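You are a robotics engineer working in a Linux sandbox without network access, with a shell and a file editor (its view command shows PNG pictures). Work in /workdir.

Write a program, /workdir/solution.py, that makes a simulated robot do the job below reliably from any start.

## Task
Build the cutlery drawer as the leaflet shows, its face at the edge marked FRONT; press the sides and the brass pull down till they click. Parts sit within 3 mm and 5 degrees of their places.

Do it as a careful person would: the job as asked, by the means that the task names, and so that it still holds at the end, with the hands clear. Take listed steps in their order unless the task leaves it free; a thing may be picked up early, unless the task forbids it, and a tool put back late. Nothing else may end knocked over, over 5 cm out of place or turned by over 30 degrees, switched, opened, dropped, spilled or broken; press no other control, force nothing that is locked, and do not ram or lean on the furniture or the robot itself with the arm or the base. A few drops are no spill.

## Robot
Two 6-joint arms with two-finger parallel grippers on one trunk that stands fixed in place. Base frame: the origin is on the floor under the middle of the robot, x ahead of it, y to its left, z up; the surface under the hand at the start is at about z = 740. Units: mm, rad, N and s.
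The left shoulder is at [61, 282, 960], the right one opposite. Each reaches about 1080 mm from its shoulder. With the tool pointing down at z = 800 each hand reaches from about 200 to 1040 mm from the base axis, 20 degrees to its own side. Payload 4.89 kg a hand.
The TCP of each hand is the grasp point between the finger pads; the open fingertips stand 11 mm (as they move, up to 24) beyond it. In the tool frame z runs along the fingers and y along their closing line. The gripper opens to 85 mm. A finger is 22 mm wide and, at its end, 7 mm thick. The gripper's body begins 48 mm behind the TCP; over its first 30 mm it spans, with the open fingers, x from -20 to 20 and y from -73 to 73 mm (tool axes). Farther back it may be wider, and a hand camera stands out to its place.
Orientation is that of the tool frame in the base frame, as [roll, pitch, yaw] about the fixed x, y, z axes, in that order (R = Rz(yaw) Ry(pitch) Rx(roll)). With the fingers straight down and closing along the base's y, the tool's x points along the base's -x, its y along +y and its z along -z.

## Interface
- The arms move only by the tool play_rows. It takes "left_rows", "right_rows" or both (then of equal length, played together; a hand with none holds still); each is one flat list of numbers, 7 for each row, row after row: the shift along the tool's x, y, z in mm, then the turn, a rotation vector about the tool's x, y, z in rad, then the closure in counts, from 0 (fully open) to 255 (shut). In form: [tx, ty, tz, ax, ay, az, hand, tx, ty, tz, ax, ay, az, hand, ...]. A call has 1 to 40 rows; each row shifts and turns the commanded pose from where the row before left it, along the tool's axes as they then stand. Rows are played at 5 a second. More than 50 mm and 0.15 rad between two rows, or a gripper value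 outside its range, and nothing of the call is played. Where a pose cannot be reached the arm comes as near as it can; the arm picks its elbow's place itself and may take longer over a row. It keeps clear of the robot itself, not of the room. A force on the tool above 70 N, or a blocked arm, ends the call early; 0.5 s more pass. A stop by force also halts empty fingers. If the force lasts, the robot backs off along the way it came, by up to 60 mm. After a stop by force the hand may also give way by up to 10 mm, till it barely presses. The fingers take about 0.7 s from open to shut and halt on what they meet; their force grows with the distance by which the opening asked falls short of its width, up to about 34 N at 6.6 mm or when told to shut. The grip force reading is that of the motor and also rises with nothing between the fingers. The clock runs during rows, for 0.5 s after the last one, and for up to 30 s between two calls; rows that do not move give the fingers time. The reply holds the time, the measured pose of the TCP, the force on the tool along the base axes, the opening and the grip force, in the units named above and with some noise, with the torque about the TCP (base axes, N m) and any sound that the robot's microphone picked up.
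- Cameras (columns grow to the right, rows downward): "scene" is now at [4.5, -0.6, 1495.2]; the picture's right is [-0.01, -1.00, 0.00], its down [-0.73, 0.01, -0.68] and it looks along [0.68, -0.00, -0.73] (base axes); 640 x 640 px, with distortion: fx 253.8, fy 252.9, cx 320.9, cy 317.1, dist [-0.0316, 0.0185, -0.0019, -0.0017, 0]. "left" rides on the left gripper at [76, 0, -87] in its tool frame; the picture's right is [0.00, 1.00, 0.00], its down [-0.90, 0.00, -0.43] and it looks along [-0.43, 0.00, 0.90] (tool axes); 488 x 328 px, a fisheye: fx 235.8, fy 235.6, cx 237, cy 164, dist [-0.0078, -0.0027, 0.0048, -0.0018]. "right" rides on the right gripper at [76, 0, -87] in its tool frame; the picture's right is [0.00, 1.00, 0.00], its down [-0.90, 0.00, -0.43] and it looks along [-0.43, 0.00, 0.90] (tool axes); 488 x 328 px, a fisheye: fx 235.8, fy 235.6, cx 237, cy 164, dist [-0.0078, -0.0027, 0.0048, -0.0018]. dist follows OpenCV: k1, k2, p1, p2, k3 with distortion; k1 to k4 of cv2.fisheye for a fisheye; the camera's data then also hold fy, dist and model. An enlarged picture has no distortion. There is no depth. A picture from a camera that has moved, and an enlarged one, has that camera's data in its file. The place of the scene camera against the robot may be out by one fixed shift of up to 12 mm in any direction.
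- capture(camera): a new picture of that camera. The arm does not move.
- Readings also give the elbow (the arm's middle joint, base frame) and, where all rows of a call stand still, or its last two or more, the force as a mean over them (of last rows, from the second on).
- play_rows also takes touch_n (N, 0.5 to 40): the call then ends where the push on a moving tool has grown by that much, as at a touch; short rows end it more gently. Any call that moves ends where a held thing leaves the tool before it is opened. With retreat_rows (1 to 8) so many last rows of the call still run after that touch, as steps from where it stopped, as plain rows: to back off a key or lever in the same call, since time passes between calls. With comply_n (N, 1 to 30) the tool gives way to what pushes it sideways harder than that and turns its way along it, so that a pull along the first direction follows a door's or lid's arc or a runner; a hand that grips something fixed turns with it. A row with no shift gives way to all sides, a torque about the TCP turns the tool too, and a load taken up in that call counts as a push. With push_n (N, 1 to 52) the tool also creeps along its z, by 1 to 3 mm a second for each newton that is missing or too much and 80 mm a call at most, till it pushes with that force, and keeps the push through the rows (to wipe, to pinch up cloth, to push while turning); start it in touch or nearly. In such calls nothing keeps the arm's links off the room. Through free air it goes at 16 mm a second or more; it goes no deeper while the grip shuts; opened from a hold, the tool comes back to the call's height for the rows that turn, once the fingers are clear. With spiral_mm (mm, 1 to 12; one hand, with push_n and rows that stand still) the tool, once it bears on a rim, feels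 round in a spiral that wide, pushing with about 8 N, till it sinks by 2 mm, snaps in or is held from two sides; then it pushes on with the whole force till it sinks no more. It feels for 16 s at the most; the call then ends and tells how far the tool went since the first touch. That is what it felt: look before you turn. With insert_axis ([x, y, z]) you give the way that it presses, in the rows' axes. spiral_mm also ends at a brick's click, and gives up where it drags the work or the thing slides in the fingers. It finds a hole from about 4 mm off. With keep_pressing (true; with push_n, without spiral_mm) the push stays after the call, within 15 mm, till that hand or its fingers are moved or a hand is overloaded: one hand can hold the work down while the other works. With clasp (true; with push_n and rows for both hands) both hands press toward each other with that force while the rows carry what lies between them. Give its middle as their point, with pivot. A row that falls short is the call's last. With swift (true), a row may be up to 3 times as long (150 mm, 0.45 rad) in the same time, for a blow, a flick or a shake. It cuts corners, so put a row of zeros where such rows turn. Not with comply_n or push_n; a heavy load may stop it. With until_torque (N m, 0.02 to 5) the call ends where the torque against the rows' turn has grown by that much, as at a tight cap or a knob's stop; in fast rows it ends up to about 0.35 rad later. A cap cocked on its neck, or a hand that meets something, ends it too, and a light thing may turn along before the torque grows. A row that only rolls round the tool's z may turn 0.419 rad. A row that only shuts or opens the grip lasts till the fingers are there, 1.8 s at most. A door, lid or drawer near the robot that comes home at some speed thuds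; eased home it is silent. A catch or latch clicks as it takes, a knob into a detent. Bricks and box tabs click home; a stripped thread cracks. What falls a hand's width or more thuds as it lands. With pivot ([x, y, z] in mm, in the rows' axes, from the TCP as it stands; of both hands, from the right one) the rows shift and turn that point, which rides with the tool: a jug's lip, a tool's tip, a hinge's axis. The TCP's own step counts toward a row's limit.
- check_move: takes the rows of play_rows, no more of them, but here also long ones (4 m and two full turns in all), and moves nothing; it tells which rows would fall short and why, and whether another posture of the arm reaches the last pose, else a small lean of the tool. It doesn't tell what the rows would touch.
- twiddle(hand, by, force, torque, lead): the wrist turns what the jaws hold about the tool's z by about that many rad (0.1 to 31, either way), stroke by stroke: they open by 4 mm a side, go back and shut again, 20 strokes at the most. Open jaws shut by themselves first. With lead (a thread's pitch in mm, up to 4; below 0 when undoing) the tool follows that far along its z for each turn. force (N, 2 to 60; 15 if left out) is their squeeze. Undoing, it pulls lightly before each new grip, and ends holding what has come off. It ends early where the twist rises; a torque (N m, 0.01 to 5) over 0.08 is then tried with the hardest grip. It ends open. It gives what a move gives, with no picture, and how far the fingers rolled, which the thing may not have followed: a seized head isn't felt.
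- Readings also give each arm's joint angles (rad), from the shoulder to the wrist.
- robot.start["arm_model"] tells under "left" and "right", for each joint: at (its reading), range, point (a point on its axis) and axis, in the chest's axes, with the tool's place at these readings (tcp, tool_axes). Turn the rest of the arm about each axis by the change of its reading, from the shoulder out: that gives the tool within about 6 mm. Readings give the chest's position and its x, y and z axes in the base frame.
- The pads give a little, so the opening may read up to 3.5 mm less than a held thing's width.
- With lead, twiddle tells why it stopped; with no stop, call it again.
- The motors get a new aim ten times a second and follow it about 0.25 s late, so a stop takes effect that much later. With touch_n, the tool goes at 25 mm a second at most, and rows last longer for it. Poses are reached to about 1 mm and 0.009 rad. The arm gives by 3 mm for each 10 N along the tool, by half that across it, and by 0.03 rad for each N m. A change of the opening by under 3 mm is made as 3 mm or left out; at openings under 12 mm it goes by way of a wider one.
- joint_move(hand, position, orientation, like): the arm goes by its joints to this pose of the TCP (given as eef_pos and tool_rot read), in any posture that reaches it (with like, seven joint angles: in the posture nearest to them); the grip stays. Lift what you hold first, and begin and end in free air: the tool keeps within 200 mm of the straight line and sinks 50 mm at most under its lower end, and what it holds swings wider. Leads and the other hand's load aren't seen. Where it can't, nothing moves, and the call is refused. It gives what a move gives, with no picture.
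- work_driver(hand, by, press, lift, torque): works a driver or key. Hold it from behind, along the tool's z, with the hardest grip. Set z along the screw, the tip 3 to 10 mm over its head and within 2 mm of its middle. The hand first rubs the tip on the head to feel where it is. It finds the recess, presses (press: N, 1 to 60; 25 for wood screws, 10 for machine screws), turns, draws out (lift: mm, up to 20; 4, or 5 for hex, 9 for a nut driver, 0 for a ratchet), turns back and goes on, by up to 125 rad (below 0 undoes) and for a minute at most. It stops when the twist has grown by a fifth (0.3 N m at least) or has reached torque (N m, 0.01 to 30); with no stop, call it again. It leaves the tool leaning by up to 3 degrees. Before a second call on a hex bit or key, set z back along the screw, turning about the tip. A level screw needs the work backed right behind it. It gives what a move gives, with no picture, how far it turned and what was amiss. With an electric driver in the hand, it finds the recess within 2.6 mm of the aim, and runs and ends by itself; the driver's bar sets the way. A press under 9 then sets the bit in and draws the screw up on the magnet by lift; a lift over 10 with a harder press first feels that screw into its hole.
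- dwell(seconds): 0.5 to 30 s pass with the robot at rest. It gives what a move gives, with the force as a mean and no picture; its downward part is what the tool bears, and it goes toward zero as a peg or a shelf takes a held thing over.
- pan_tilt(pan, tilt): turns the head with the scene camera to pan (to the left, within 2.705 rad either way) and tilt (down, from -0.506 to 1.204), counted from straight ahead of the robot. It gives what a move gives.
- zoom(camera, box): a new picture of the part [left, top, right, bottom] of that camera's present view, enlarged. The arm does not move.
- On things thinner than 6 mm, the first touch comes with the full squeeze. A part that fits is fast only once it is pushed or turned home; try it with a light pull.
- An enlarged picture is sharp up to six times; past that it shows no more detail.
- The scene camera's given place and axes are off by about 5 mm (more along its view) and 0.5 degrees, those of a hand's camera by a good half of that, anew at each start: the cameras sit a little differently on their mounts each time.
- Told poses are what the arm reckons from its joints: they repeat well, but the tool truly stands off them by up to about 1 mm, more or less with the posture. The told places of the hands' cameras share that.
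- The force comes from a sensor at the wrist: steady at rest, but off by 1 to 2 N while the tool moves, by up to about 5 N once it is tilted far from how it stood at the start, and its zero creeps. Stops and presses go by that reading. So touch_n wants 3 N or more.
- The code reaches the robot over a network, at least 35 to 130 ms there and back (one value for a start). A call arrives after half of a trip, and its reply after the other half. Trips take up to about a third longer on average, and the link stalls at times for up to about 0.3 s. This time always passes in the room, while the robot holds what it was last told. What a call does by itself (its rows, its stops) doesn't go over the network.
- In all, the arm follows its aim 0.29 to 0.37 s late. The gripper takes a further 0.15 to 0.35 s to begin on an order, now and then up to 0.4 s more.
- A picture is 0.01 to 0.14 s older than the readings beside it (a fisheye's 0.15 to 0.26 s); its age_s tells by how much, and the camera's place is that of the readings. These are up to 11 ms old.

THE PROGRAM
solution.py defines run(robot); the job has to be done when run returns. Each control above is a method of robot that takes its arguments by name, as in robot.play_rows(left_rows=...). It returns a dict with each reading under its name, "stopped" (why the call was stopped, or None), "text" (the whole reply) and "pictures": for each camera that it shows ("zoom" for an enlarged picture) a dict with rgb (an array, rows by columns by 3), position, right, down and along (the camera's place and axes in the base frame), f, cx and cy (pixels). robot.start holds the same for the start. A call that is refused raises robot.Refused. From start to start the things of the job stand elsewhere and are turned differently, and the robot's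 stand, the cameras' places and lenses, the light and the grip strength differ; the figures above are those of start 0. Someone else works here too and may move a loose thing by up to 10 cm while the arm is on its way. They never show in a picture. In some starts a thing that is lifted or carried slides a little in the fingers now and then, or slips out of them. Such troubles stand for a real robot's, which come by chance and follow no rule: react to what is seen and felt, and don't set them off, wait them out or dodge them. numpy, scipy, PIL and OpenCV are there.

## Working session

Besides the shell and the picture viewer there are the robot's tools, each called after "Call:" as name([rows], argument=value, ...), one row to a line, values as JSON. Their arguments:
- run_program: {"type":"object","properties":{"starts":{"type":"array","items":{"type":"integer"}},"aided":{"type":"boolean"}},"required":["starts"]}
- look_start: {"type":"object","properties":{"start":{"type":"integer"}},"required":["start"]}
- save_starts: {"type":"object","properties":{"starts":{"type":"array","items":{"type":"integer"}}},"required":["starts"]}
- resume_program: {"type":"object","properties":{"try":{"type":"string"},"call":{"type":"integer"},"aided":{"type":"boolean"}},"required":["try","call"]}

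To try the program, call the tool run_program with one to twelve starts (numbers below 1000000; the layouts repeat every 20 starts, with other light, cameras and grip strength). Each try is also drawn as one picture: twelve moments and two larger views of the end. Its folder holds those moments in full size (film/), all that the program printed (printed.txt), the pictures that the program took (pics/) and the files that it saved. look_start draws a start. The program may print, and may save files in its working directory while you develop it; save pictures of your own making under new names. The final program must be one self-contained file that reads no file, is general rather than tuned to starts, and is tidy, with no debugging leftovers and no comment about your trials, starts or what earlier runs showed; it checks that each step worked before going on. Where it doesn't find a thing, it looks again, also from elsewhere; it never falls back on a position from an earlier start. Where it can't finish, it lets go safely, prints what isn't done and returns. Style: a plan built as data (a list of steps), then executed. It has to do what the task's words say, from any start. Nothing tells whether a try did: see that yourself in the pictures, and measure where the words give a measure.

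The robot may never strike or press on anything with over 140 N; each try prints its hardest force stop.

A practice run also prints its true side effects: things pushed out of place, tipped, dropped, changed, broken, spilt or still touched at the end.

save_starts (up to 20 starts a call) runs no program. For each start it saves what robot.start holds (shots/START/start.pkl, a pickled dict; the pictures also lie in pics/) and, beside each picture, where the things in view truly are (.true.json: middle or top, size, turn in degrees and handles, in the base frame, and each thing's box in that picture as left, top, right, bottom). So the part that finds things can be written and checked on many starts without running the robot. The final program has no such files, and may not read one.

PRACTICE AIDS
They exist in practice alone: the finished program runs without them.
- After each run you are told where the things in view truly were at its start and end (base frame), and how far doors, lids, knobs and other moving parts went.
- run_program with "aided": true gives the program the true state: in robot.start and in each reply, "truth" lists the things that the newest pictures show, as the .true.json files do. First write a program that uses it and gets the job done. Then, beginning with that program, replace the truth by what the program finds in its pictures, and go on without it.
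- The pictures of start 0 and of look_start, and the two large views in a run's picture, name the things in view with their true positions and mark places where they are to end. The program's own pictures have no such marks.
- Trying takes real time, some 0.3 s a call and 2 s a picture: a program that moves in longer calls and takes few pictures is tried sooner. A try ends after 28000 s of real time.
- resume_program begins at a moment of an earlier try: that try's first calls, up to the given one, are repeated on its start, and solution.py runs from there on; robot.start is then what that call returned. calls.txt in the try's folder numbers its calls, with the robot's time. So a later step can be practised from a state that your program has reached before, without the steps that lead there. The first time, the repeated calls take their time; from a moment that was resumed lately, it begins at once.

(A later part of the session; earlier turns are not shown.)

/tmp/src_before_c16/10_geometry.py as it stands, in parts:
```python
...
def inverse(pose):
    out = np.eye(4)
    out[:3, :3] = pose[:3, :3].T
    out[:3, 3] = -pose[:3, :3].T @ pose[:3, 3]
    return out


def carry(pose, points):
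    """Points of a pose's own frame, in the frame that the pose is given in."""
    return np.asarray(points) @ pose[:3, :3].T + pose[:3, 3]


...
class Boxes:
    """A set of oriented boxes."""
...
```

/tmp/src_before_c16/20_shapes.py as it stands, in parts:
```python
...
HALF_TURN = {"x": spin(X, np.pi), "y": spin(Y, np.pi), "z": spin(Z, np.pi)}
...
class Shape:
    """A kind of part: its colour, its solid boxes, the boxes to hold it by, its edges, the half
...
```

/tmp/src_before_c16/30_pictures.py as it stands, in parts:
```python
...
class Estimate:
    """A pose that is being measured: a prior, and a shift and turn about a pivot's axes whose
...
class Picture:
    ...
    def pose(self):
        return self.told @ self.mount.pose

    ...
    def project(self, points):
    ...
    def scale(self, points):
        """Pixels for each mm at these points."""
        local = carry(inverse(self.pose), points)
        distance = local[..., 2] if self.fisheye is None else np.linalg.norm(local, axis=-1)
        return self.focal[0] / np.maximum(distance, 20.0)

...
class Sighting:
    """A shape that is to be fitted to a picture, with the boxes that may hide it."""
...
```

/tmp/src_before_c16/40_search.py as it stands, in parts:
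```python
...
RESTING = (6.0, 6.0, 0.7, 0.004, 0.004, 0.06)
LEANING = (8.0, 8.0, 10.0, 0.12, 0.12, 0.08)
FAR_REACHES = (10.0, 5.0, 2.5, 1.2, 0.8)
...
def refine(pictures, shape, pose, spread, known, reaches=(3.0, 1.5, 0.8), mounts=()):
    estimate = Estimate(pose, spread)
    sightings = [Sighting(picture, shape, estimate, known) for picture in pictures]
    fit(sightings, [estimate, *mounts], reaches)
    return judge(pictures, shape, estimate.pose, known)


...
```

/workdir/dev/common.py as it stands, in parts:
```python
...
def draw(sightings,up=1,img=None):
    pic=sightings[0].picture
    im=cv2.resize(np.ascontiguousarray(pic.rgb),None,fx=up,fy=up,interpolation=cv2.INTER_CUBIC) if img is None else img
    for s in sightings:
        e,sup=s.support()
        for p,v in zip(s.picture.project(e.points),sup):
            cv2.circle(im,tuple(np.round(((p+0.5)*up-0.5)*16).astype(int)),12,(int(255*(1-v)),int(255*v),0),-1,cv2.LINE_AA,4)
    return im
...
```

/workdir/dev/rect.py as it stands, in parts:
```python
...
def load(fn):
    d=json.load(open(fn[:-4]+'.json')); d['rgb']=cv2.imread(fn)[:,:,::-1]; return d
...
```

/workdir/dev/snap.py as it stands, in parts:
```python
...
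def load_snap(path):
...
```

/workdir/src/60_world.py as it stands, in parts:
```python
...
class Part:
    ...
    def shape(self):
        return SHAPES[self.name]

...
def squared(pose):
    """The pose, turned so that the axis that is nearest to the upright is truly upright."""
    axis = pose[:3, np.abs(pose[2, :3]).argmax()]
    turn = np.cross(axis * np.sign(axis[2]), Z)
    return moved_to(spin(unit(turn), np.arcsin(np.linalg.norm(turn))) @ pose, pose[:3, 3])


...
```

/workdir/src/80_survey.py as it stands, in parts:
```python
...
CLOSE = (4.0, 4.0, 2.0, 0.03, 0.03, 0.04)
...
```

View /workdir/pics/v.png

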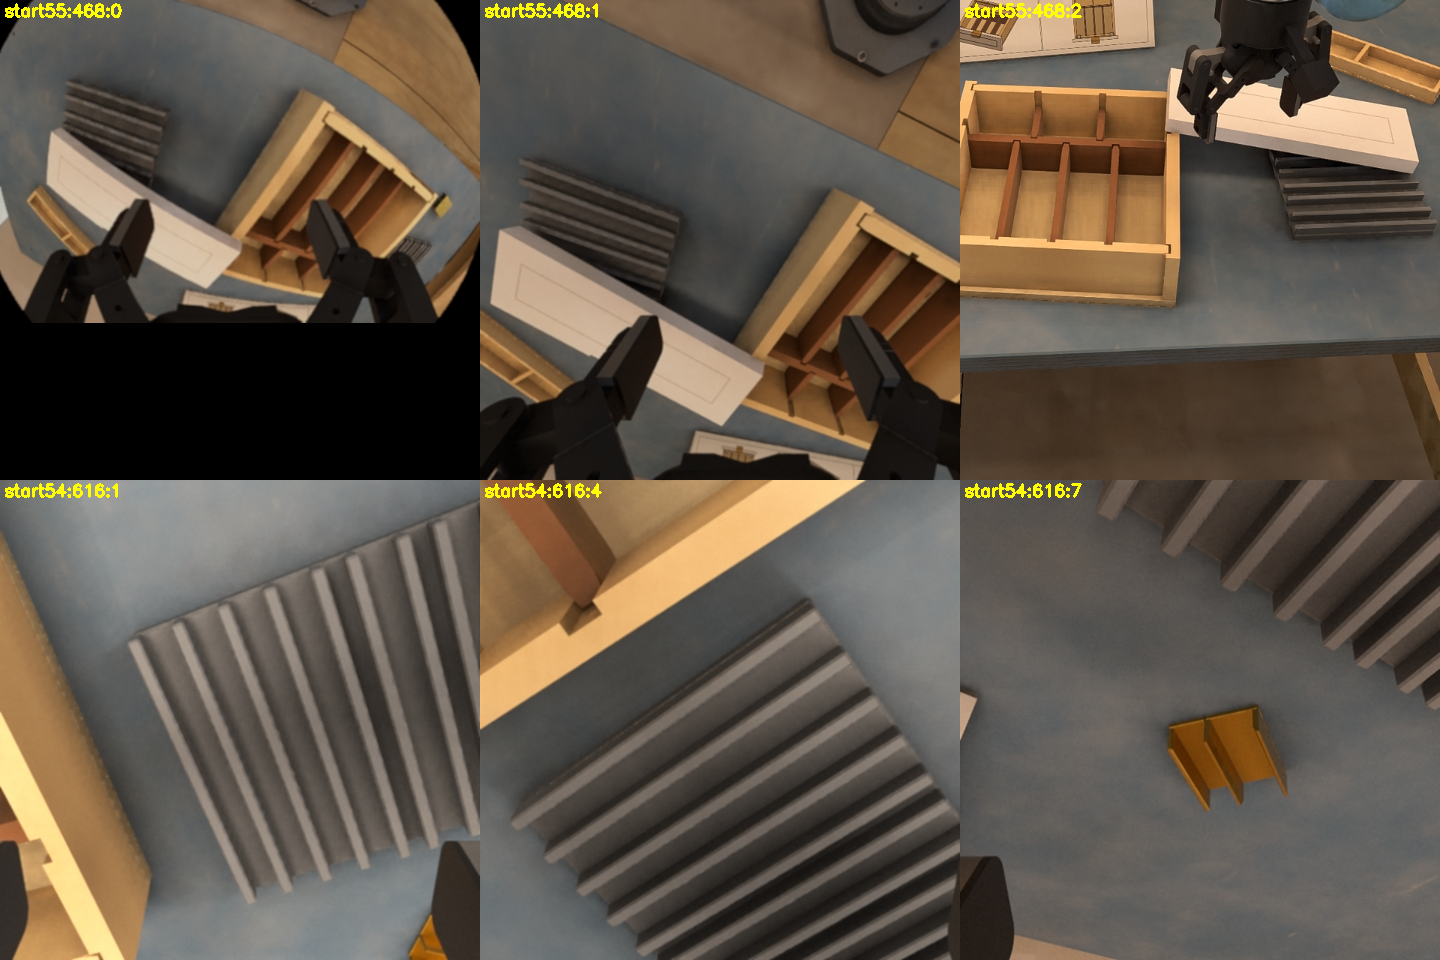

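```bash
cd /workdir && export OMP_NUM_THREADS=1 OPENBLAS_NUM_THREADS=1 && cat src/20_shapes.py src/40_search.py; python3 dev/t_show.py 044_start54:624:1,3 044_start54:632:1 044_start54:654:1,3 044_start54:666:1
```

```text
# ---------------------------------------------------------------------------------------------
# The parts.  Each has x along its length, y across it and z up, about its middle.
# ---------------------------------------------------------------------------------------------

HALF_TURN = {"x": spin(X, np.pi), "y": spin(Y, np.pi), "z": spin(Z, np.pi)}


@dataclass
class Edges:
    """Points on a shape's edges.  The normals of the two faces that meet there are as long as
    these faces are wide.  Details are the edges that tell the shape from its likes."""
    points: np.ndarray
    tangents: np.ndarray
    normals: np.ndarray
    details: np.ndarray

    def __getitem__(self, which):
        return Edges(*(values[which] for values in vars(self).values()))

    def __add__(self, other):
        return Edges(*map(np.concatenate, zip(vars(self).values(), vars(other).values())))

    def at(self, pose):
        turn = pose[:3, :3].T
        return Edges(carry(pose, self.points), self.tangents @ turn, self.normals @ turn,
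                     self.details)


def convex_edges(solid, cuts, spacing):
    """The outer edges of what is left of the solid boxes once the cuts are taken away."""
    boxes = solid + cuts
    points, axes, owners = [], [], []
    for owner, (centre, half) in enumerate(zip(boxes.centres, boxes.halves)):
        for axis, signs in itertools.product(range(3), itertools.product((-1, 1), repeat=2)):
            count = max(int(2 * half[axis] / spacing), 2 * int(half[axis] > 1.2))
            for along in (np.arange(count) + 0.5) / max(count, 1) * 2 - 1:
                points.append(centre + half * np.roll([along, *signs], axis))
                axes.append(np.roll(np.eye(3), -axis, 0))
                owners.append(owner)
    points, axes, owners = np.array(points), np.array(axes), np.array(owners)
    sides = np.array(list(itertools.product((-1.0, 1.0), repeat=2)))
    probes = [points + 0.1 * side @ axes[:, 1:] for side in sides]
    filled = np.array([solid.contain(probe) & ~cuts.contain(probe) for probe in probes]).T
    widths = np.maximum(2 * axes[:, [2, 1]] @ boxes.halves[owners][..., None], 4)
    normals = -sides[filled.argmax(1)][:, :, None] * axes[:, 1:] * widths
    return Edges(points, axes[:, 0], normals, owners > 0)[filled.sum(1) == 1]


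def hole_rim(centre, radius):
    angles = np.linspace(0, 2 * np.pi, 12, endpoint=False)
    outward = np.c_[np.cos(angles), np.sin(angles), 0 * angles]
    return Edges(centre + radius * outward, np.cross(Z, outward),
                 np.tile(2 * radius * Z, (12, 2, 1)), np.ones(12, bool))


class Shape:
    """A kind of part: its colour, its solid boxes, the boxes to hold it by, its edges, the half
    turns that leave it alike and, if it clicks home, the places on its top to press on."""

    def __init__(self, colour, size, solid=None, cuts=(), alike="", spacing=4.0, catches=()):
        self.colour, self.half, self.catches = colour, np.array(size) / 2, catches
        self.hull = self.holds = Boxes(np.zeros(3), np.eye(3), self.half)
        self.boxes = self.hull if solid is None else Boxes.spans(*solid)
        self.edges = convex_edges(self.boxes, Boxes.spans(*cuts), spacing)
        self.symmetries = [np.eye(4)] + [HALF_TURN[axis] for axis in alike]


def grooves(size, side, places, width, depth):
    _, y, z = np.array(size) / 2
    return [(x - width / 2, x + width / 2, side * y, side * (y - depth), -z, z) for x in places]


def board(colour, size, front_grooves=(), back_grooves=(), alike="y"):
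    """A board whose corners are tapered to lead it into its grooves."""
    cuts = grooves(size, -1, front_grooves, 8.6, 4) + grooves(size, 1, back_grooves, 8.6, 4)
    shape = Shape(colour, size, cuts=cuts, alike=alike, spacing=3.0)
    points = shape.edges.points
    inside = shape.half - np.abs(points)
    near_end, near_top = np.clip(1 - inside[:, 0] / 10, 0, 1), np.clip(1 - inside[:, 2] / 8, 0, 1)
    points[:, 0] -= np.sign(points[:, 0]) * 2.0 * near_end * near_top
    points[:, 1] *= 1 - 1.4 / shape.half[1] * near_end * near_top
    return shape


def side_shape(inner_face):
    size = (270, 14, 68)
    dowels = [(x - 3.5, x + 3.5, -3.5, 3.5, -43, -34) for x in (-100, 100)]
    return Shape("pine", size, [(-135, 135, -7, 7, -34, 34), *dowels],
                 grooves(size, inner_face, (-123, 58, 123), 12.6, 5), spacing=3.0,
                 catches=((0, 0), (-100, 0), (100, 0)))


def bottom_shape():
    shape = Shape("pine", (260, 270, 12), alike="z")
    for x, y in itertools.product((-123, 123), (-100, 100)):
        shape.edges += hole_rim((x, y, 6), 4.3)
    return shape


def face_shape():
    hooks = [(side * 95, side * 115, *span) for side in (-1, 1)
             for span in ((9.5, 32.5, 29.5, 31.5), (29, 32.5, 9.5, 29.5))]
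    shape = Shape("white", (290, 19, 95), [(-145, 145, -9.5, 9.5, -47.5, 47.5), *hooks],
                  [(-26, 26, -9.5, 9.5, 44.5, 47.5)], spacing=3.0)
    shape.holds += Boxes.spans(*((x - 10, x + 10, 9.5, 32.5, 9.5, 31.5) for x in (-105, 105)))
    return shape


def till_shape():
    walls = [(-114, 114, side * 23, side * 28, -7, 11) for side in (-1, 1)]
    walls += [(x - 3, x + 3, -23, 23, -7, 11) for x in (-111, 0, 111)]
    shape = Shape("pine", (228, 56, 22), [(-114, 114, -28, 28, -11, -7), *walls], alike="z")
    shape.holds = shape.hull + shape.boxes[[1, 2, 4]]
    return shape


def pull_shape():
    legs = [(-25, 25, y - 1.5, y + 1.5, -8, 5) for y in (-19.5, -3, 19.5)]
    return Shape("brass", (50, 42, 16), [(-25, 25, -21, 21, 5, 8), *legs],
                 [(-25, 25, -4.6, -3.6, 7.6, 8)], spacing=2.0, catches=((0, 9), (0, 7)))


LONG_SLOTS, SHORT_SLOTS = (-58, 0, 58), (-38.7, 38.7)
SHAPES = {
    "bottom": bottom_shape(),
    "left side": side_shape(-1),
    "right side": side_shape(1),
    "inner front": board("pine", (241.4, 12, 68), back_grooves=LONG_SLOTS),
    "back": board("pine", (241.4, 12, 68), front_grooves=SHORT_SLOTS),
    "cross divider": board("walnut", (241.4, 12, 45), LONG_SLOTS, SHORT_SLOTS),
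    "long divider": board("walnut", (176.4, 8, 45), alike="xyz"),
    "short divider": board("walnut", (60.4, 8, 45), alike="xyz"),
    "face": face_shape(),
    "pull": pull_shape(),
    "till": till_shape(),
    "leaflet": Shape("white", (430, 4, 305), spacing=8.0),
}


# ---------------------------------------------------------------------------------------------
# The search for a shape whose pose is not known
# ---------------------------------------------------------------------------------------------

RESTING = (6.0, 6.0, 0.7, 0.004, 0.004, 0.06)
LEANING = (8.0, 8.0, 10.0, 0.12, 0.12, 0.08)
FAR_REACHES = (10.0, 5.0, 2.5, 1.2, 0.8)
TIE = 2.0
LOOKALIKES = {"inner front": "back", "back": "inner front",
              "left side": "right side", "right side": "left side"}


class Scan:
    """Rates many poses of a shape at once against one picture.  The rest is the shape's pose
    but for its place on the table and its turn about the upright."""

    def __init__(self, picture, depths, shape, rest):
        self.picture, self.depths, self.rest = picture, depths, rest
        self.random = np.random.default_rng(0)
        self.coloured = picture.colours[shape.colour]
        edges, up = shape.edges, rest[2, :3]
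        open_above = ~shape.boxes.grown(-1.2).hide(2000 * up, edges.points + 1.5 * up)
        upper = ((unit(edges.normals) @ up).max(1) > 0.4) & open_above
        self.upper_edges = edges[upper & (np.abs(edges.tangents @ up) < 0.8)].at(rest)
        self.probes = (edges[self.random.choice(np.flatnonzero(upper), 56)]
                       + edges[self.random.choice(np.flatnonzero(~upper), 32)])
        self.weights = np.r_[np.ones(56), np.full(32, 0.6)]

    def guesses(self, region):
        """Poses that lay one of the shape's upper edges on an edge of the right colour."""
        picture = self.picture
        pixels, across, _ = picture.ridges
        columns, rows = pixels.T
        patches = cv2.erode(np.uint8(self.coloured), np.ones((3, 3), np.uint8))
        tops = picture.on_level(pixels, self.upper_edges.points[:, 2].max())
        wanted = ((cv2.dilate(patches, np.ones((7, 7), np.uint8))[rows, columns] > 0)
                  & (np.linalg.norm(tops - picture.eye, axis=1) < self.depths[rows, columns])
                  & within(region, tops))
        count = min(4 * wanted.sum(), 3000)
        if count < 100:
            return np.zeros((0, 4, 4))
        chosen = self.random.choice(np.flatnonzero(wanted), count)
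        edges = self.upper_edges[self.random.integers(len(self.upper_edges.points), size=count)]
        pixels, along = pixels[chosen], across[chosen] @ [[0, 1], [-1, 0]]
        first = picture.on_level(pixels, edges.points[:, 2:])
        planes = np.cross(picture.rays(pixels), picture.rays(pixels + along)).T
        ways = edges.tangents.T
        cosines = -planes[2] * ways[2] / (np.hypot(*planes[:2]) * np.hypot(*ways[:2]))
        yaws = (np.arctan2(*planes[1::-1]) - np.arctan2(*ways[1::-1])
                + np.arccos(np.clip(cosines, -1, 1)) * self.random.choice((-1, 1), count))
        turns = Rotation.from_rotvec(yaws[:, None] * Z).as_matrix()
        poses = np.tile(self.rest, (count, 1, 1))
        poses[:, :3, :3] = turns @ self.rest[:3, :3]
        poses[:, :2, 3] = (first - (turns @ edges.points[..., None])[..., 0])[:, :2]
        return poses[np.argsort(-self.rate(poses, 6.0, slice(0, 72, 4)))[:400]]

    def rate(self, poses, tolerance, which=slice(None)):
        """How well each pose agrees with the picture's edges and colours, from 0 to 1."""
        picture, probes, weights = self.picture, self.probes[which], self.weights[which]
        turns, places = poses[:, :3, :3].transpose(0, 2, 1), poses[:, None, :3, 3]
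        eyes = ((picture.eye - places) @ poses[:, :3, :3])[:, 0]
        planes = probes.normals @ probes.points[..., None]
        facing = ((probes.normals @ eyes.T).T > planes.T).any(1)
        points = probes.points @ turns + places
        pixels = picture.project(points)
        along = picture.project(points + probes.tangents @ turns) - pixels
        inner = picture.project((probes.points - 2 * unit(probes.normals).sum(1)) @ turns + places)
        shown = picture.shows(pixels) & picture.shows(inner)
        at, inside = (tuple(np.moveaxis(np.rint(p[..., ::-1]).astype(int) * shown[..., None], 2, 0))
                      for p in (pixels, inner))
        shown &= np.linalg.norm(points - picture.eye, axis=2) < self.depths[at]
        direction = np.rint(np.arctan2(along[..., 0], -along[..., 1]) * 8 / np.pi).astype(int) % 8
        misses = picture.ridges[2][(direction, *at)] / (4 + 4 * tolerance * picture.scale(places))
        values = np.maximum(1 - 0.7 * misses, 0.3) * (0.2 + 0.8 * self.coloured[inside])
        return (np.where(shown, values, 0.35) * facing) @ weights / (facing @ weights + 1e-6)


def climb(scans, poses, spread, tries=32):
    """Improve each pose by trying smaller and smaller random changes."""
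    random = scans[0].random
    for size in (1.0, 0.6, 0.4, 0.2):
        changes = random.normal(size=(len(poses), tries, 6)) * size * np.array(spread)
        changes *= random.random(changes.shape) < 0.6
        changes[:, 0] = 0
        trials = np.repeat(poses, tries, 0)
        turns = Rotation.from_rotvec(changes[..., 3:].reshape(-1, 3)).as_matrix()
        trials[:, :3, :3] = turns @ trials[:, :3, :3]
        trials[:, :3, 3] += changes[..., :3].reshape(-1, 3)
        rates = np.mean([scan.rate(trials, 1 + 5 * size) for scan in scans], 0).reshape(-1, tries)
        poses = trials[np.arange(len(poses)) * tries + rates.argmax(1)]
    return poses, rates.max(1)


def distinct(poses, rates, count, apart):
    """The best rated poses that differ from each other."""
    marks = np.concatenate([poses[:, :3, 3], 40 * poses[:, :3, :3].reshape(-1, 9)], 1)
    rates, chosen = rates.copy(), []
    while len(chosen) < count and rates.max(initial=0) > 0:
        chosen.append(rates.argmax())
        rates[np.linalg.norm(marks - marks[chosen[-1]], axis=1) < apart] = 0
    return poses[chosen]


def best_rated(poses, pictures, shape, known, count):
    scans = (Scan(picture, picture.depths(known), shape, poses[0]) for picture in pictures)
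    return distinct(poses, sum(scan.rate(poses, 3.0) for scan in scans), count, 8)


def tipped(pictures, shape, pose, known):
    """The likeliest poses that come of tipping the shape about a long edge or about an end."""
    hinges = [(shape.half * (0, y, z), X, 0.6) for y in (-1, 1) for z in (-1, 1)]
    hinges += [(shape.half * (x, 0, 0), unit(np.cross(pose[2, :3], X)), 0.25) for x in (-1, 1)]
    poses = [pose @ shift(*place) @ spin(axis, angle) @ shift(*-place)
             for place, axis, most in hinges for angle in np.linspace(-most, most, 40)]
    return list(best_rated(np.array(poses), pictures, shape, known, 4))


def shifted(pictures, shape, pose, known):
    """The likeliest poses that come of shifting the shape along its length."""
    poses = [way @ shift(side * along) for way in (pose, pose @ HALF_TURN["z"])
             for side in (-1, 1) for along in range(6, 100, 3)]
    crosswise = copy.copy(shape)
    crosswise.edges = shape.edges[np.abs(shape.edges.tangents[:, 0]) < 0.5]
    return list(best_rated(np.array(poses), pictures, crosswise, known, 2))


def has_room(shape, pose, known):
    """Whether the shape keeps out of the known boxes, but for a corner that may have moved one."""
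    inside = np.mgrid[-0.9:0.9:9j, -0.4:0.4:2j, -0.7:0.7:3j].reshape(3, -1).T * shape.half
    return shape.boxes.at(pose).gap(known) > -7 or known.contain(carry(pose, inside)).mean() < 0.1


def floats(shape, pose, known):
    """Whether the shape rests neither on the known boxes nor on the table or a rack."""
    boxes = shape.boxes.at(pose)
    return boxes.lowest() > TABLE + 30 and boxes.gap(known) > 3


def candidates(pictures, shape, rests, spread, known, region, count):
    """The likeliest poses of the shape in a region of the table."""
    found, ratings = [np.zeros((0, 4, 4))], [np.zeros(0)]
    for picture in pictures:
        depths = picture.depths(known)
        for rest in rests:
            scan = Scan(picture, depths, shape, rest)
            poses = scan.guesses(region)
            rates = scan.rate(poses, 5.0)
            poses = distinct(poses, rates * (rates > 0.42), 8, 12)
            if len(poses):
                poses, rates = climb([scan], poses, spread)
                found.append(poses)
                ratings.append(rates * (rates > 0.42) * within(region, poses[:, :3, 3])
                               * [has_room(shape, pose, known) for pose in poses])
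    return distinct(np.concatenate(found), np.concatenate(ratings), count, 8)


def agreed(pictures, shape, poses, known, count):
    """The poses that agree best with all of the pictures, once they are moved to suit them.
    Only the first poses and those that agree best as they are get moved."""
    depths, climbed = [picture.depths(known) for picture in pictures], []

    def scans(pose):
        return [Scan(picture, depth, shape, pose) for picture, depth in zip(pictures, depths)]

    def agreement(pose):
        return sum(scan.rate(pose[None], 4.0)[0] for scan in scans(pose))

    for pose in [*poses[:20], *sorted(poses[20:], key=agreement)[-14:]]:
        roughly, _ = climb(scans(pose), pose[None], 1.5 * np.array(LEANING), 64)
        (pose,), (rate,) = climb(scans(pose), roughly, LEANING)
        climbed.append((pose, rate * has_room(shape, pose, known)))
    return distinct(*map(np.array, zip(*climbed)), count, 8) if climbed else []


@dataclass
class Finding:
    """A fitted pose.  The score tells what share of the shape the pictures bear out, the merit
    how much that is in all, and the evidence how much its details speak for it rather than for
    a like one."""
    pose: np.ndarray
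    score: float
    merit: float
    evidence: float


def judge(pictures, shape, pose, known):
    borne_out, total, evidence = 0.0, 12.0, 0.0
    for picture in pictures:
        edges, support = Sighting(picture, shape, Estimate(pose, RESTING), known).support()
        inner = edges.points - 2 * unit(edges.normals).sum(1)
        coloured = picture.at_points(picture.colours[shape.colour], inner)
        weights = (np.where((unit(edges.normals)[..., 2] > 0.4).any(1), 1.0, 0.35)
                   * np.minimum(picture.scale(edges.points), 1) ** 2
                   * (picture.at_points(picture.explained, edges.points) == 0))
        borne_out += weights @ (support * (0.5 + 0.5 * coloured))
        total += weights.sum()
        evidence += (weights * (support - 0.4))[edges.details].sum()
    return Finding(pose, borne_out / total, borne_out - 0.33 * total, evidence)


def likeliest(findings):
    """Of the findings that fit about equally well, the one that explains the most; or None."""
    findings = list(filter(None, findings))
    least = max((finding.score for finding in findings), default=0) - 0.1
    return max((finding for finding in findings if finding.score > least),
               key=lambda finding: finding.merit, default=None)


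def refine(pictures, shape, pose, spread, known, reaches=(3.0, 1.5, 0.8), mounts=()):
    estimate = Estimate(pose, spread)
    sightings = [Sighting(picture, shape, estimate, known) for picture in pictures]
    fit(sightings, [estimate, *mounts], reaches)
    return judge(pictures, shape, estimate.pose, known)


def turned_about(pose):
    """The other poses that give a part the same outline, but for those that turn it upside down."""
    return [pose @ HALF_TURN[axis] for axis in ("z" if pose[2, 2] > 0.9 else "xyz")]


def depth_in_table(shape, pose):
    return max(0, TABLE - shape.boxes.at(pose).lowest())


def identify(name, poses, pictures, spread, known, rivals):
    """The best of the poses at which the pictures show this part rather than one of its rivals."""
    shape, findings = SHAPES[name], []
    for pose in poses:
        fitted = refine(pictures, shape, pose, spread, known)
        if spread is LEANING:
            fits = fitted, refine(pictures, shape, pose, spread, known, FAR_REACHES)
            fitted = likeliest(each for each in fits if not floats(shape, each.pose, known))
        if not fitted:
            continue
        ways = [fitted, *(judge(pictures, shape, way, known) for way in turned_about(fitted.pose))]
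        best = max((way for way in ways if way.score > fitted.score - 0.2), key=lambda way: (
            way.evidence + TIE * (way is fitted) - 2 * depth_in_table(shape, way.pose)))
        if best is not fitted:
            best = refine(pictures, shape, best.pose, spread, known, (1.5, 0.8))
        others = [judge(pictures, SHAPES[rival], way.pose, known).evidence
                  for rival in rivals for way in ways]
        if has_room(shape, best.pose, known) and best.evidence + TIE > max(others, default=-np.inf):
            findings.append(best)
    return likeliest(findings)
```

View /workdir/pics/v.png

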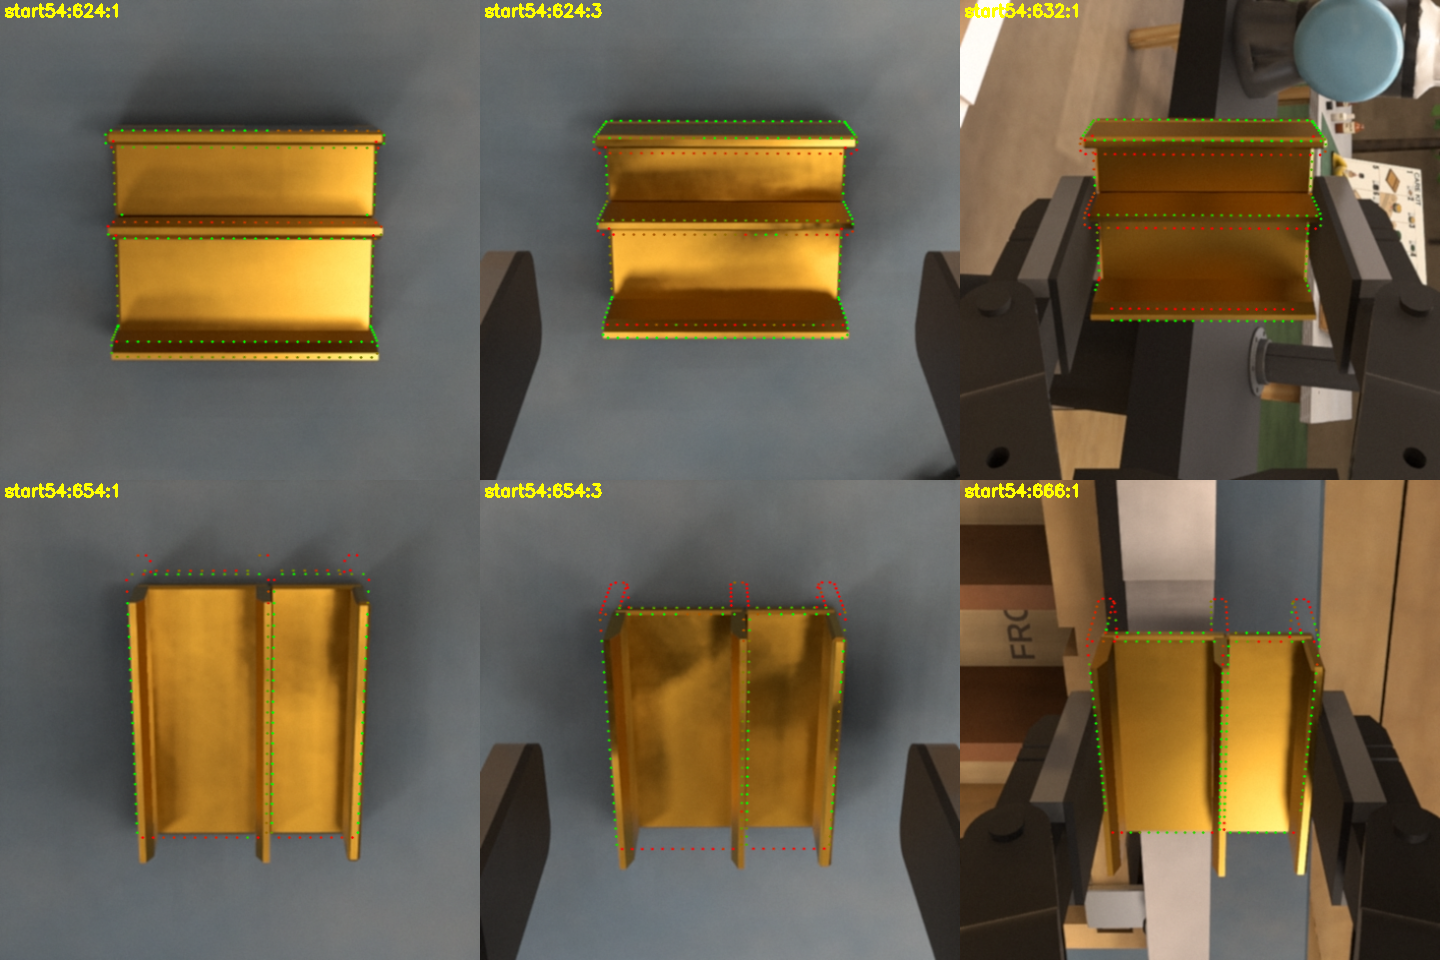

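```bash
cd /workdir && export OMP_NUM_THREADS=1 OPENBLAS_NUM_THREADS=1 && cat > /tmp/t.py <<'EOF'
exec(open('/workdir/dev/snap.py').read())
ims=[]
for n,i,box in ((654,1,(0.2,0.15,0.85,0.4)),(654,3,(0.2,0.15,0.85,0.4)),(666,1,(0.2,0.2,0.85,0.45)),(654,1,(0.2,0.62,0.85,0.87))):
    d,w,part,pics=load_snap(f'044_start54:{n}'); im=pics[i].rgb; H,W=im.shape[:2]; print(H,W,pics[i].scale(part.pose[:3,3]))
    im=im[int(box[1]*H):int(box[3]*H),int(box[0]*W):int(box[2]*W)]
    ims.append(cv2.resize(im,(900,346),interpolation=cv2.INTER_CUBIC))
cv2.imwrite('/workdir/pics/v.png',np.vstack(ims)[...,::-1])
EOF
python3 /tmp/t.py
```

```text
488 488 5.4132320973206145
488 488 5.2539302447092044
488 488 4.813070058797865
488 488 5.4132320973206145
```

View /workdir/pics/v.png

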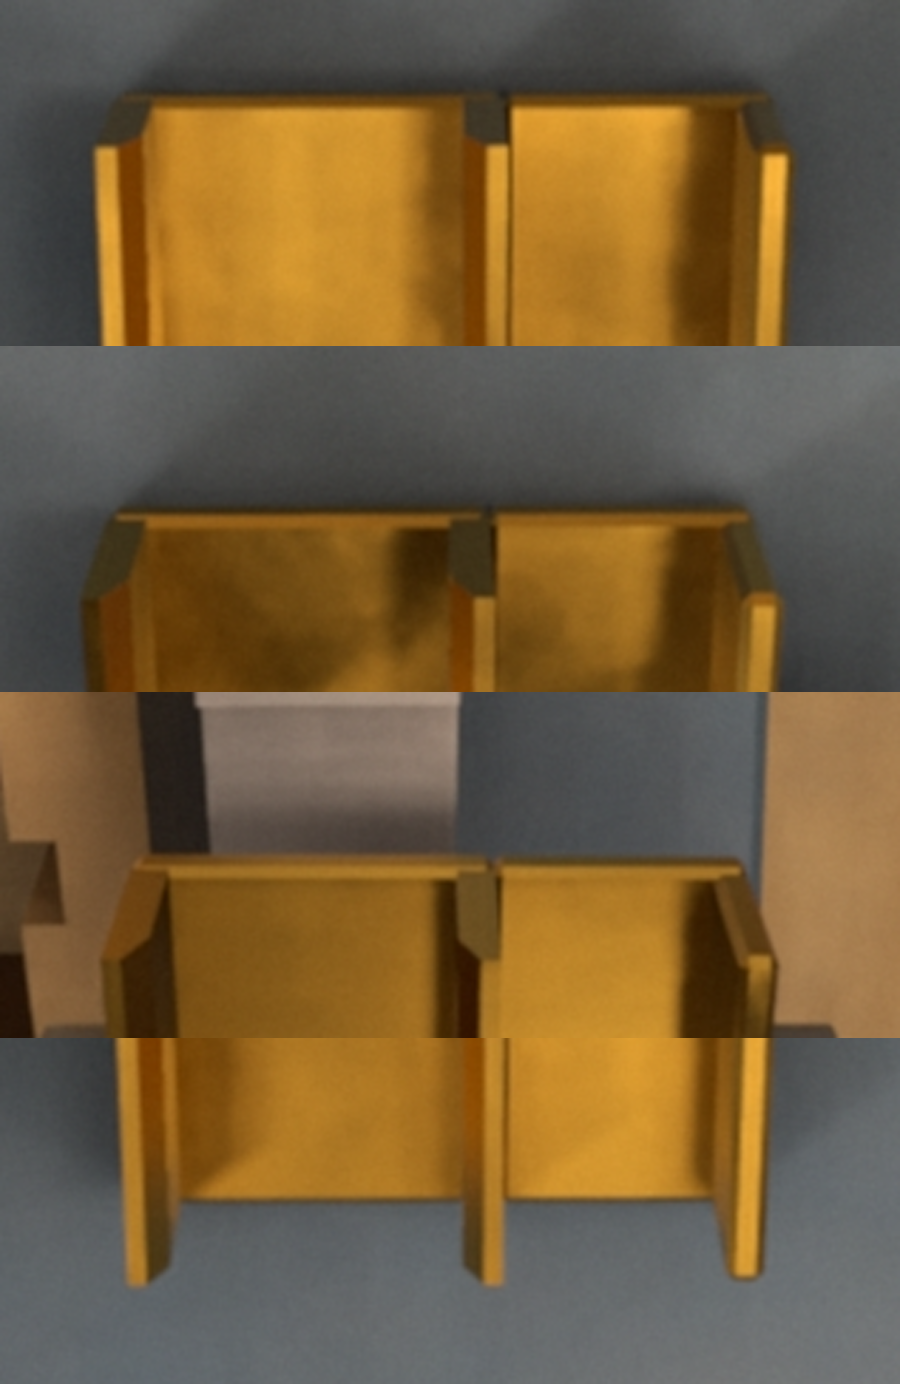

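```bash
cd /workdir && export OMP_NUM_THREADS=1 OPENBLAS_NUM_THREADS=1 && cat > dev/t_pullfit.py <<'EOF'
exec(open('/workdir/dev/snap.py').read())
def make(p):
    legs=[(-25,25,p['a0'],p['a1'],p['az'],p['plate']),(-25,25,p['b0'],p['b1'],-8,p['plate']),(-25,25,p['c0'],21,-8,p['plate'])]
    cuts=[(-25,25,-4.6,-3.6,7.6,8),(-25,25,p['bt'],p['b1'],-8,p['cz']),(-25,25,p['c0'],p['ct'],-8,p['cz'])]
    return Shape("brass",(50,42,16),[(-25,25,-21,21,p['plate'],8),*legs],cuts,spacing=2.0,catches=((0,9),(0,7)))
P=dict(a0=-21,a1=-19,az=-8,b0=-4.5,b1=-1.5,c0=18,bt=-3.1,ct=19.7,cz=-5.5,plate=5)
cases=[]
for n,flip in ((624,0),(632,0),(654,1)):
    d,w,part,pics=load_snap(f'044_start54:{n}')
    pose=part.pose@HALF_TURN['y'] if flip else part.pose
    pics=[p for p in pics if p.cam!='scene']
    f=refine(pics,make(P),pose,LEANING,Boxes(),FAR_REACHES); print(n,f.score,f.pose[:3,3],f.pose[2,:3])
    cases.append((pics,f.pose))
def total(p):
    s=make(p); return [refine(pics,s,pose,CLOSE,Boxes(),(1.5,0.8)).score for pics,pose in cases]
best=np.mean(total(P)); print(best)
for step in (0.6,0.3):
  for k in P:
    for sg in (1,-1):
        while True:
            q={**P,k:P[k]+sg*step}; t=np.mean(total(q))
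            if t>best+0.002: P,best=q,t
            else: break
  print(step,best,{k:round(v,1) for k,v in P.items()},np.round(total(P),2))
s=make(P); ims=[]
for pics,pose in cases:
    f=refine(pics,s,pose,CLOSE,Boxes(),(1.5,0.8))
    for p in pics[1::2]: ims.append(cv2.resize(draw([Sighting(p,s,Estimate(f.pose,RESTING),Boxes())],2)[100:880,100:880],(600,600)))
while len(ims)%3: ims.append(0*ims[0])
cv2.imwrite('/workdir/pics/v.png',np.vstack([np.hstack(ims[i:i+3]) for i in range(0,len(ims),3)])[...,::-1])
EOF
time python3 dev/t_pullfit.py
```

```text
624 0.516357447878196 [980.86 220.22 747.13] [ 0.01  0.04 -1.  ]
632 0.49294807994847856 [640.94   0.23 989.51] [ 0.94 -0.13 -0.31]
654 0.616283633526112 [639.82 174.61 748.07] [-0.03 -0.01 -1.  ]
0.5423792507945395
0.6 0.5672227658883877 {'a0': -21, 'a1': -19, 'az': -7.4, 'b0': -3.9, 'b1': -1.5, 'c0': 18, 'bt': -2.5, 'ct': 19.7, 'cz': -5.5, 'plate': 5} [0.57 0.52 0.61]
0.3 0.5866402756834262 {'a0': -21.3, 'a1': -18.7, 'az': -7.4, 'b0': -3.9, 'b1': -1.2, 'c0': 18.3, 'bt': -2.5, 'ct': 19.7, 'cz': -5.5, 'plate': 5} [0.62 0.53 0.61]
real	0m6.907s
user	0m6.545s
sys	0m0.122s
```

View /workdir/pics/v.png

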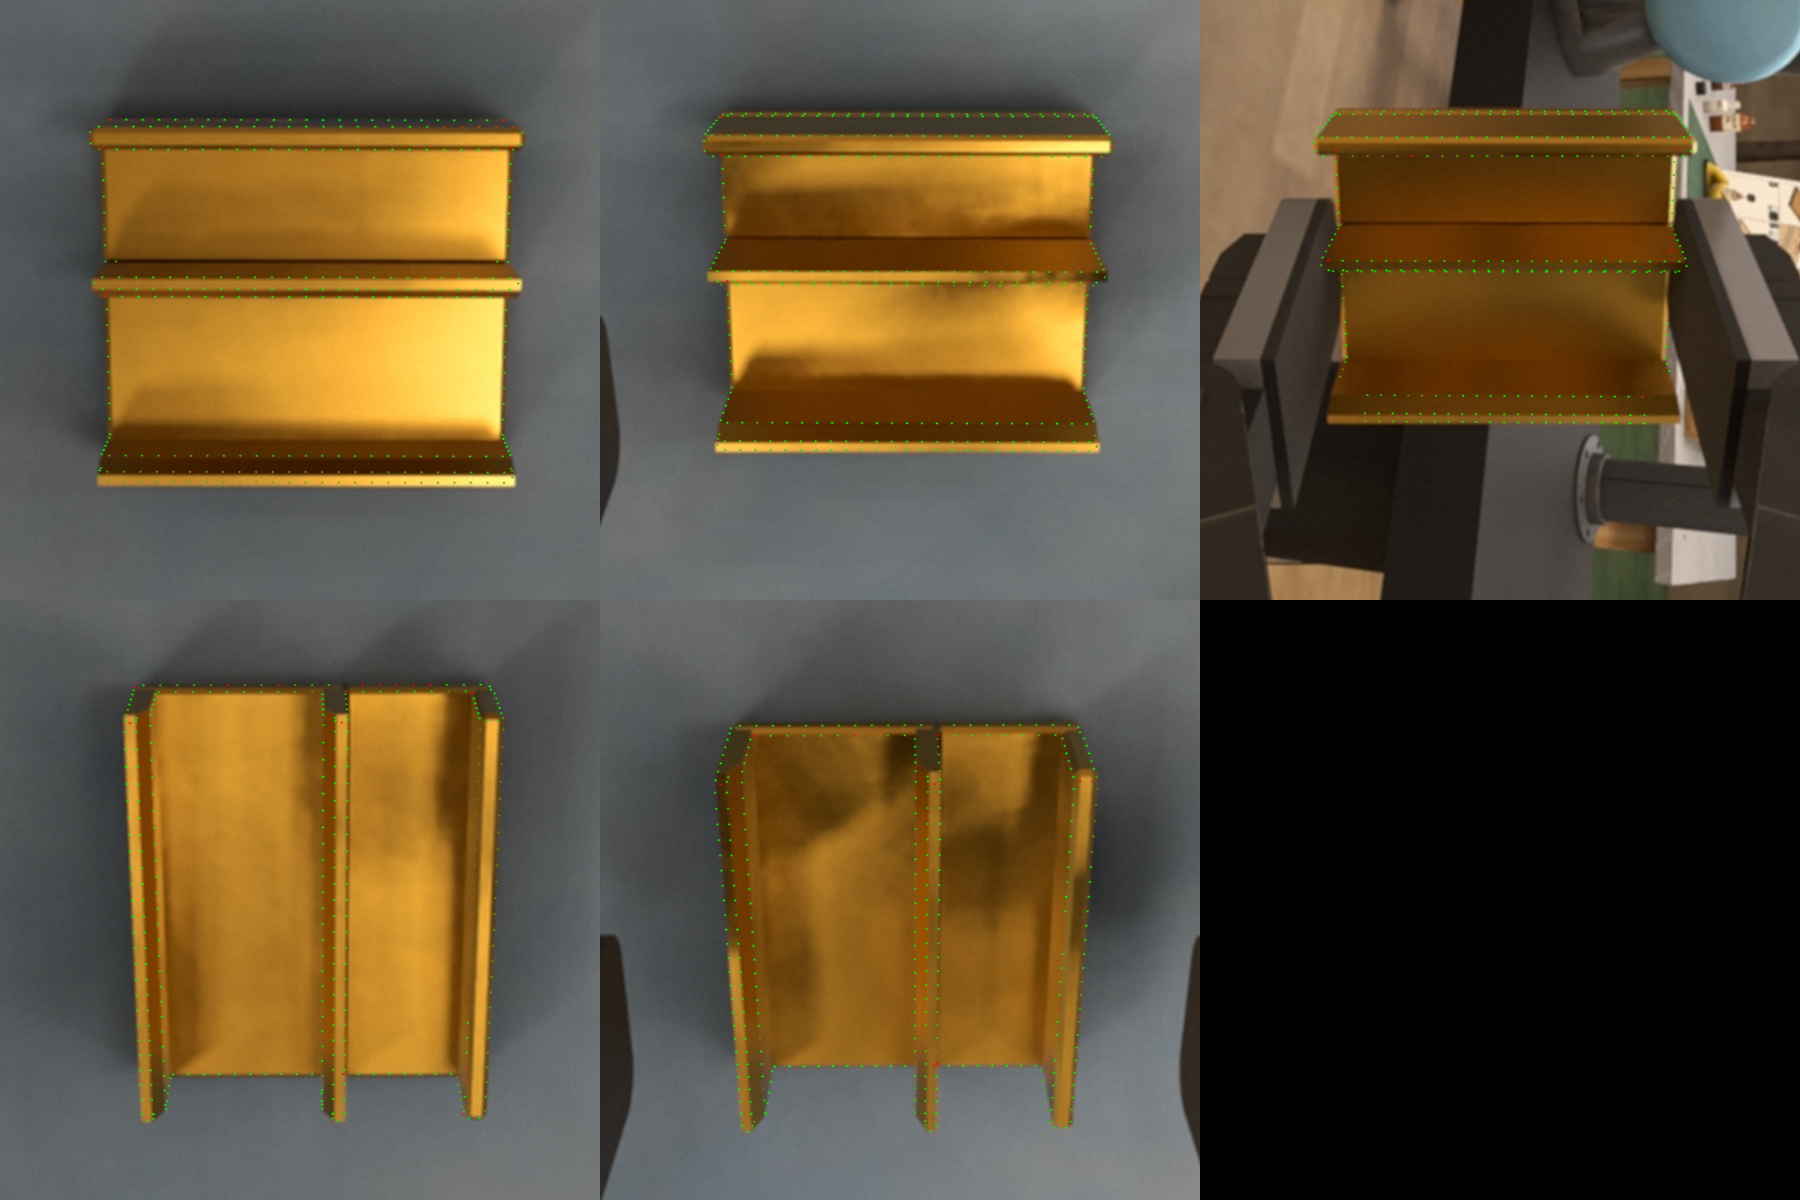

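```bash
cd /workdir && export OMP_NUM_THREADS=1 OPENBLAS_NUM_THREADS=1 && grep -A12 '"edge pull"' start0/pics/000_scene.true.json 2>/dev/null | head -5; cat > /tmp/t.py <<'EOF'
exec(open('/workdir/dev/snap.py').read())
print([t for t in load(0)['truth'] if 'pull' in t['name']])
ims=[]
for n,flip,idx in ((624,0,(1,3)),(654,1,(1,3))):
    d,w,part,pics=load_snap(f'044_start54:{n}')
    pose=part.pose@HALF_TURN['y'] if flip else part.pose
    f=refine(pics,part.shape,pose,LEANING,Boxes(),FAR_REACHES)
    pose=squared(f.pose); pose[2,3]=748
    for i in idx:
        p=pics[i]; k=12; R=32
        g=np.mgrid[-R:R:1/k,-R:R:1/k].transpose(1,2,0)
        pts=carry(pose,np.dstack([g[...,0],g[...,1],np.full(g.shape[:2],-8.0)]))
        im=cv2.remap(p.rgb,p.project(pts).astype(np.float32),None,cv2.INTER_CUBIC)
        for t in range(-30,31):
            L=25 if t%5==0 else 8
            cv2.line(im,((R+t)*k,R*k-L),((R+t)*k,R*k+L),(0,255,255),1); cv2.line(im,(R*k+100-L,(R+t)*k),(R*k+100+L,(R+t)*k),(0,255,255),1)
        print(n,i,carry(inverse(pose),p.eye))
        ims.append(im)
cv2.imwrite('/workdir/pics/v.png',np.vstack([np.hstack(ims[:2]),np.hstack(ims[2:])])[...,::-1])
EOF
python3 /tmp/t.py
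```

```text
Traceback (most recent call last):
  File "/tmp/t.py", line 2, in <module>
    print([t for t in load(0)['truth'] if 'pull' in t['name']])
                      ~~~~^^^
  File "<string>", line 20, in load
FileNotFoundError: [Errno 2] No such file or directory: '/workdir/data/0.pkl'
```

View /workdir/pics/v.png

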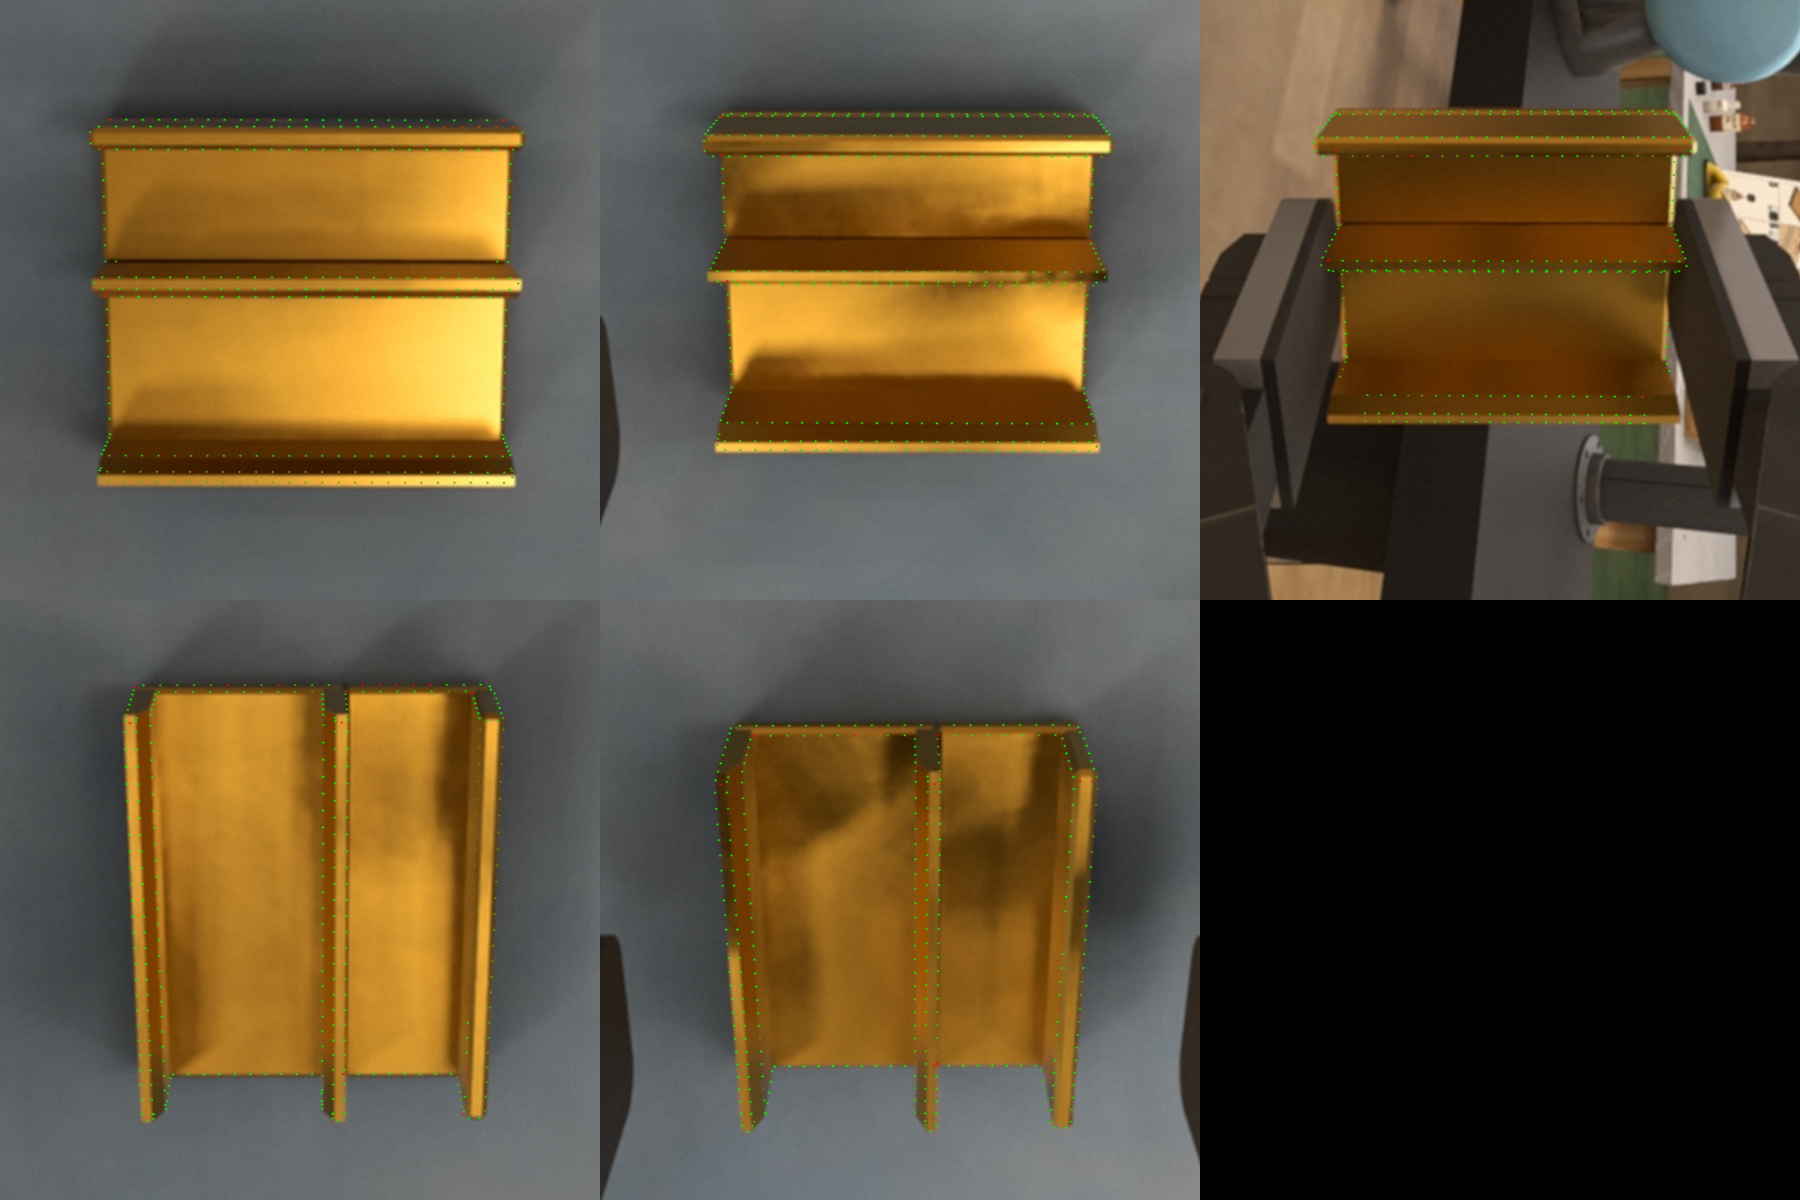

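```bash
cd /workdir && export OMP_NUM_THREADS=1 OPENBLAS_NUM_THREADS=1 && f=$(ls data | head -1); sed -i "s/load(0)/load('${f%.pkl}')/" /tmp/t.py && python3 /tmp/t.py
```

```text
[{'name': 'edge pull', 'centre': [960.0, 338.0, 748.0], 'size': [50.0, 42.0, 16.0], 'yaw': 96.0, 'tilt': 0, 'foot_top_z': [740.0, 756.0]}]
624 1 [  -0.38  -37.68 -229.98]
624 3 [   0.06  -52.48 -144.48]
654 1 [ -75.77    0.6  -219.6 ]
654 3 [ -80.59   -0.05 -133.7 ]
```

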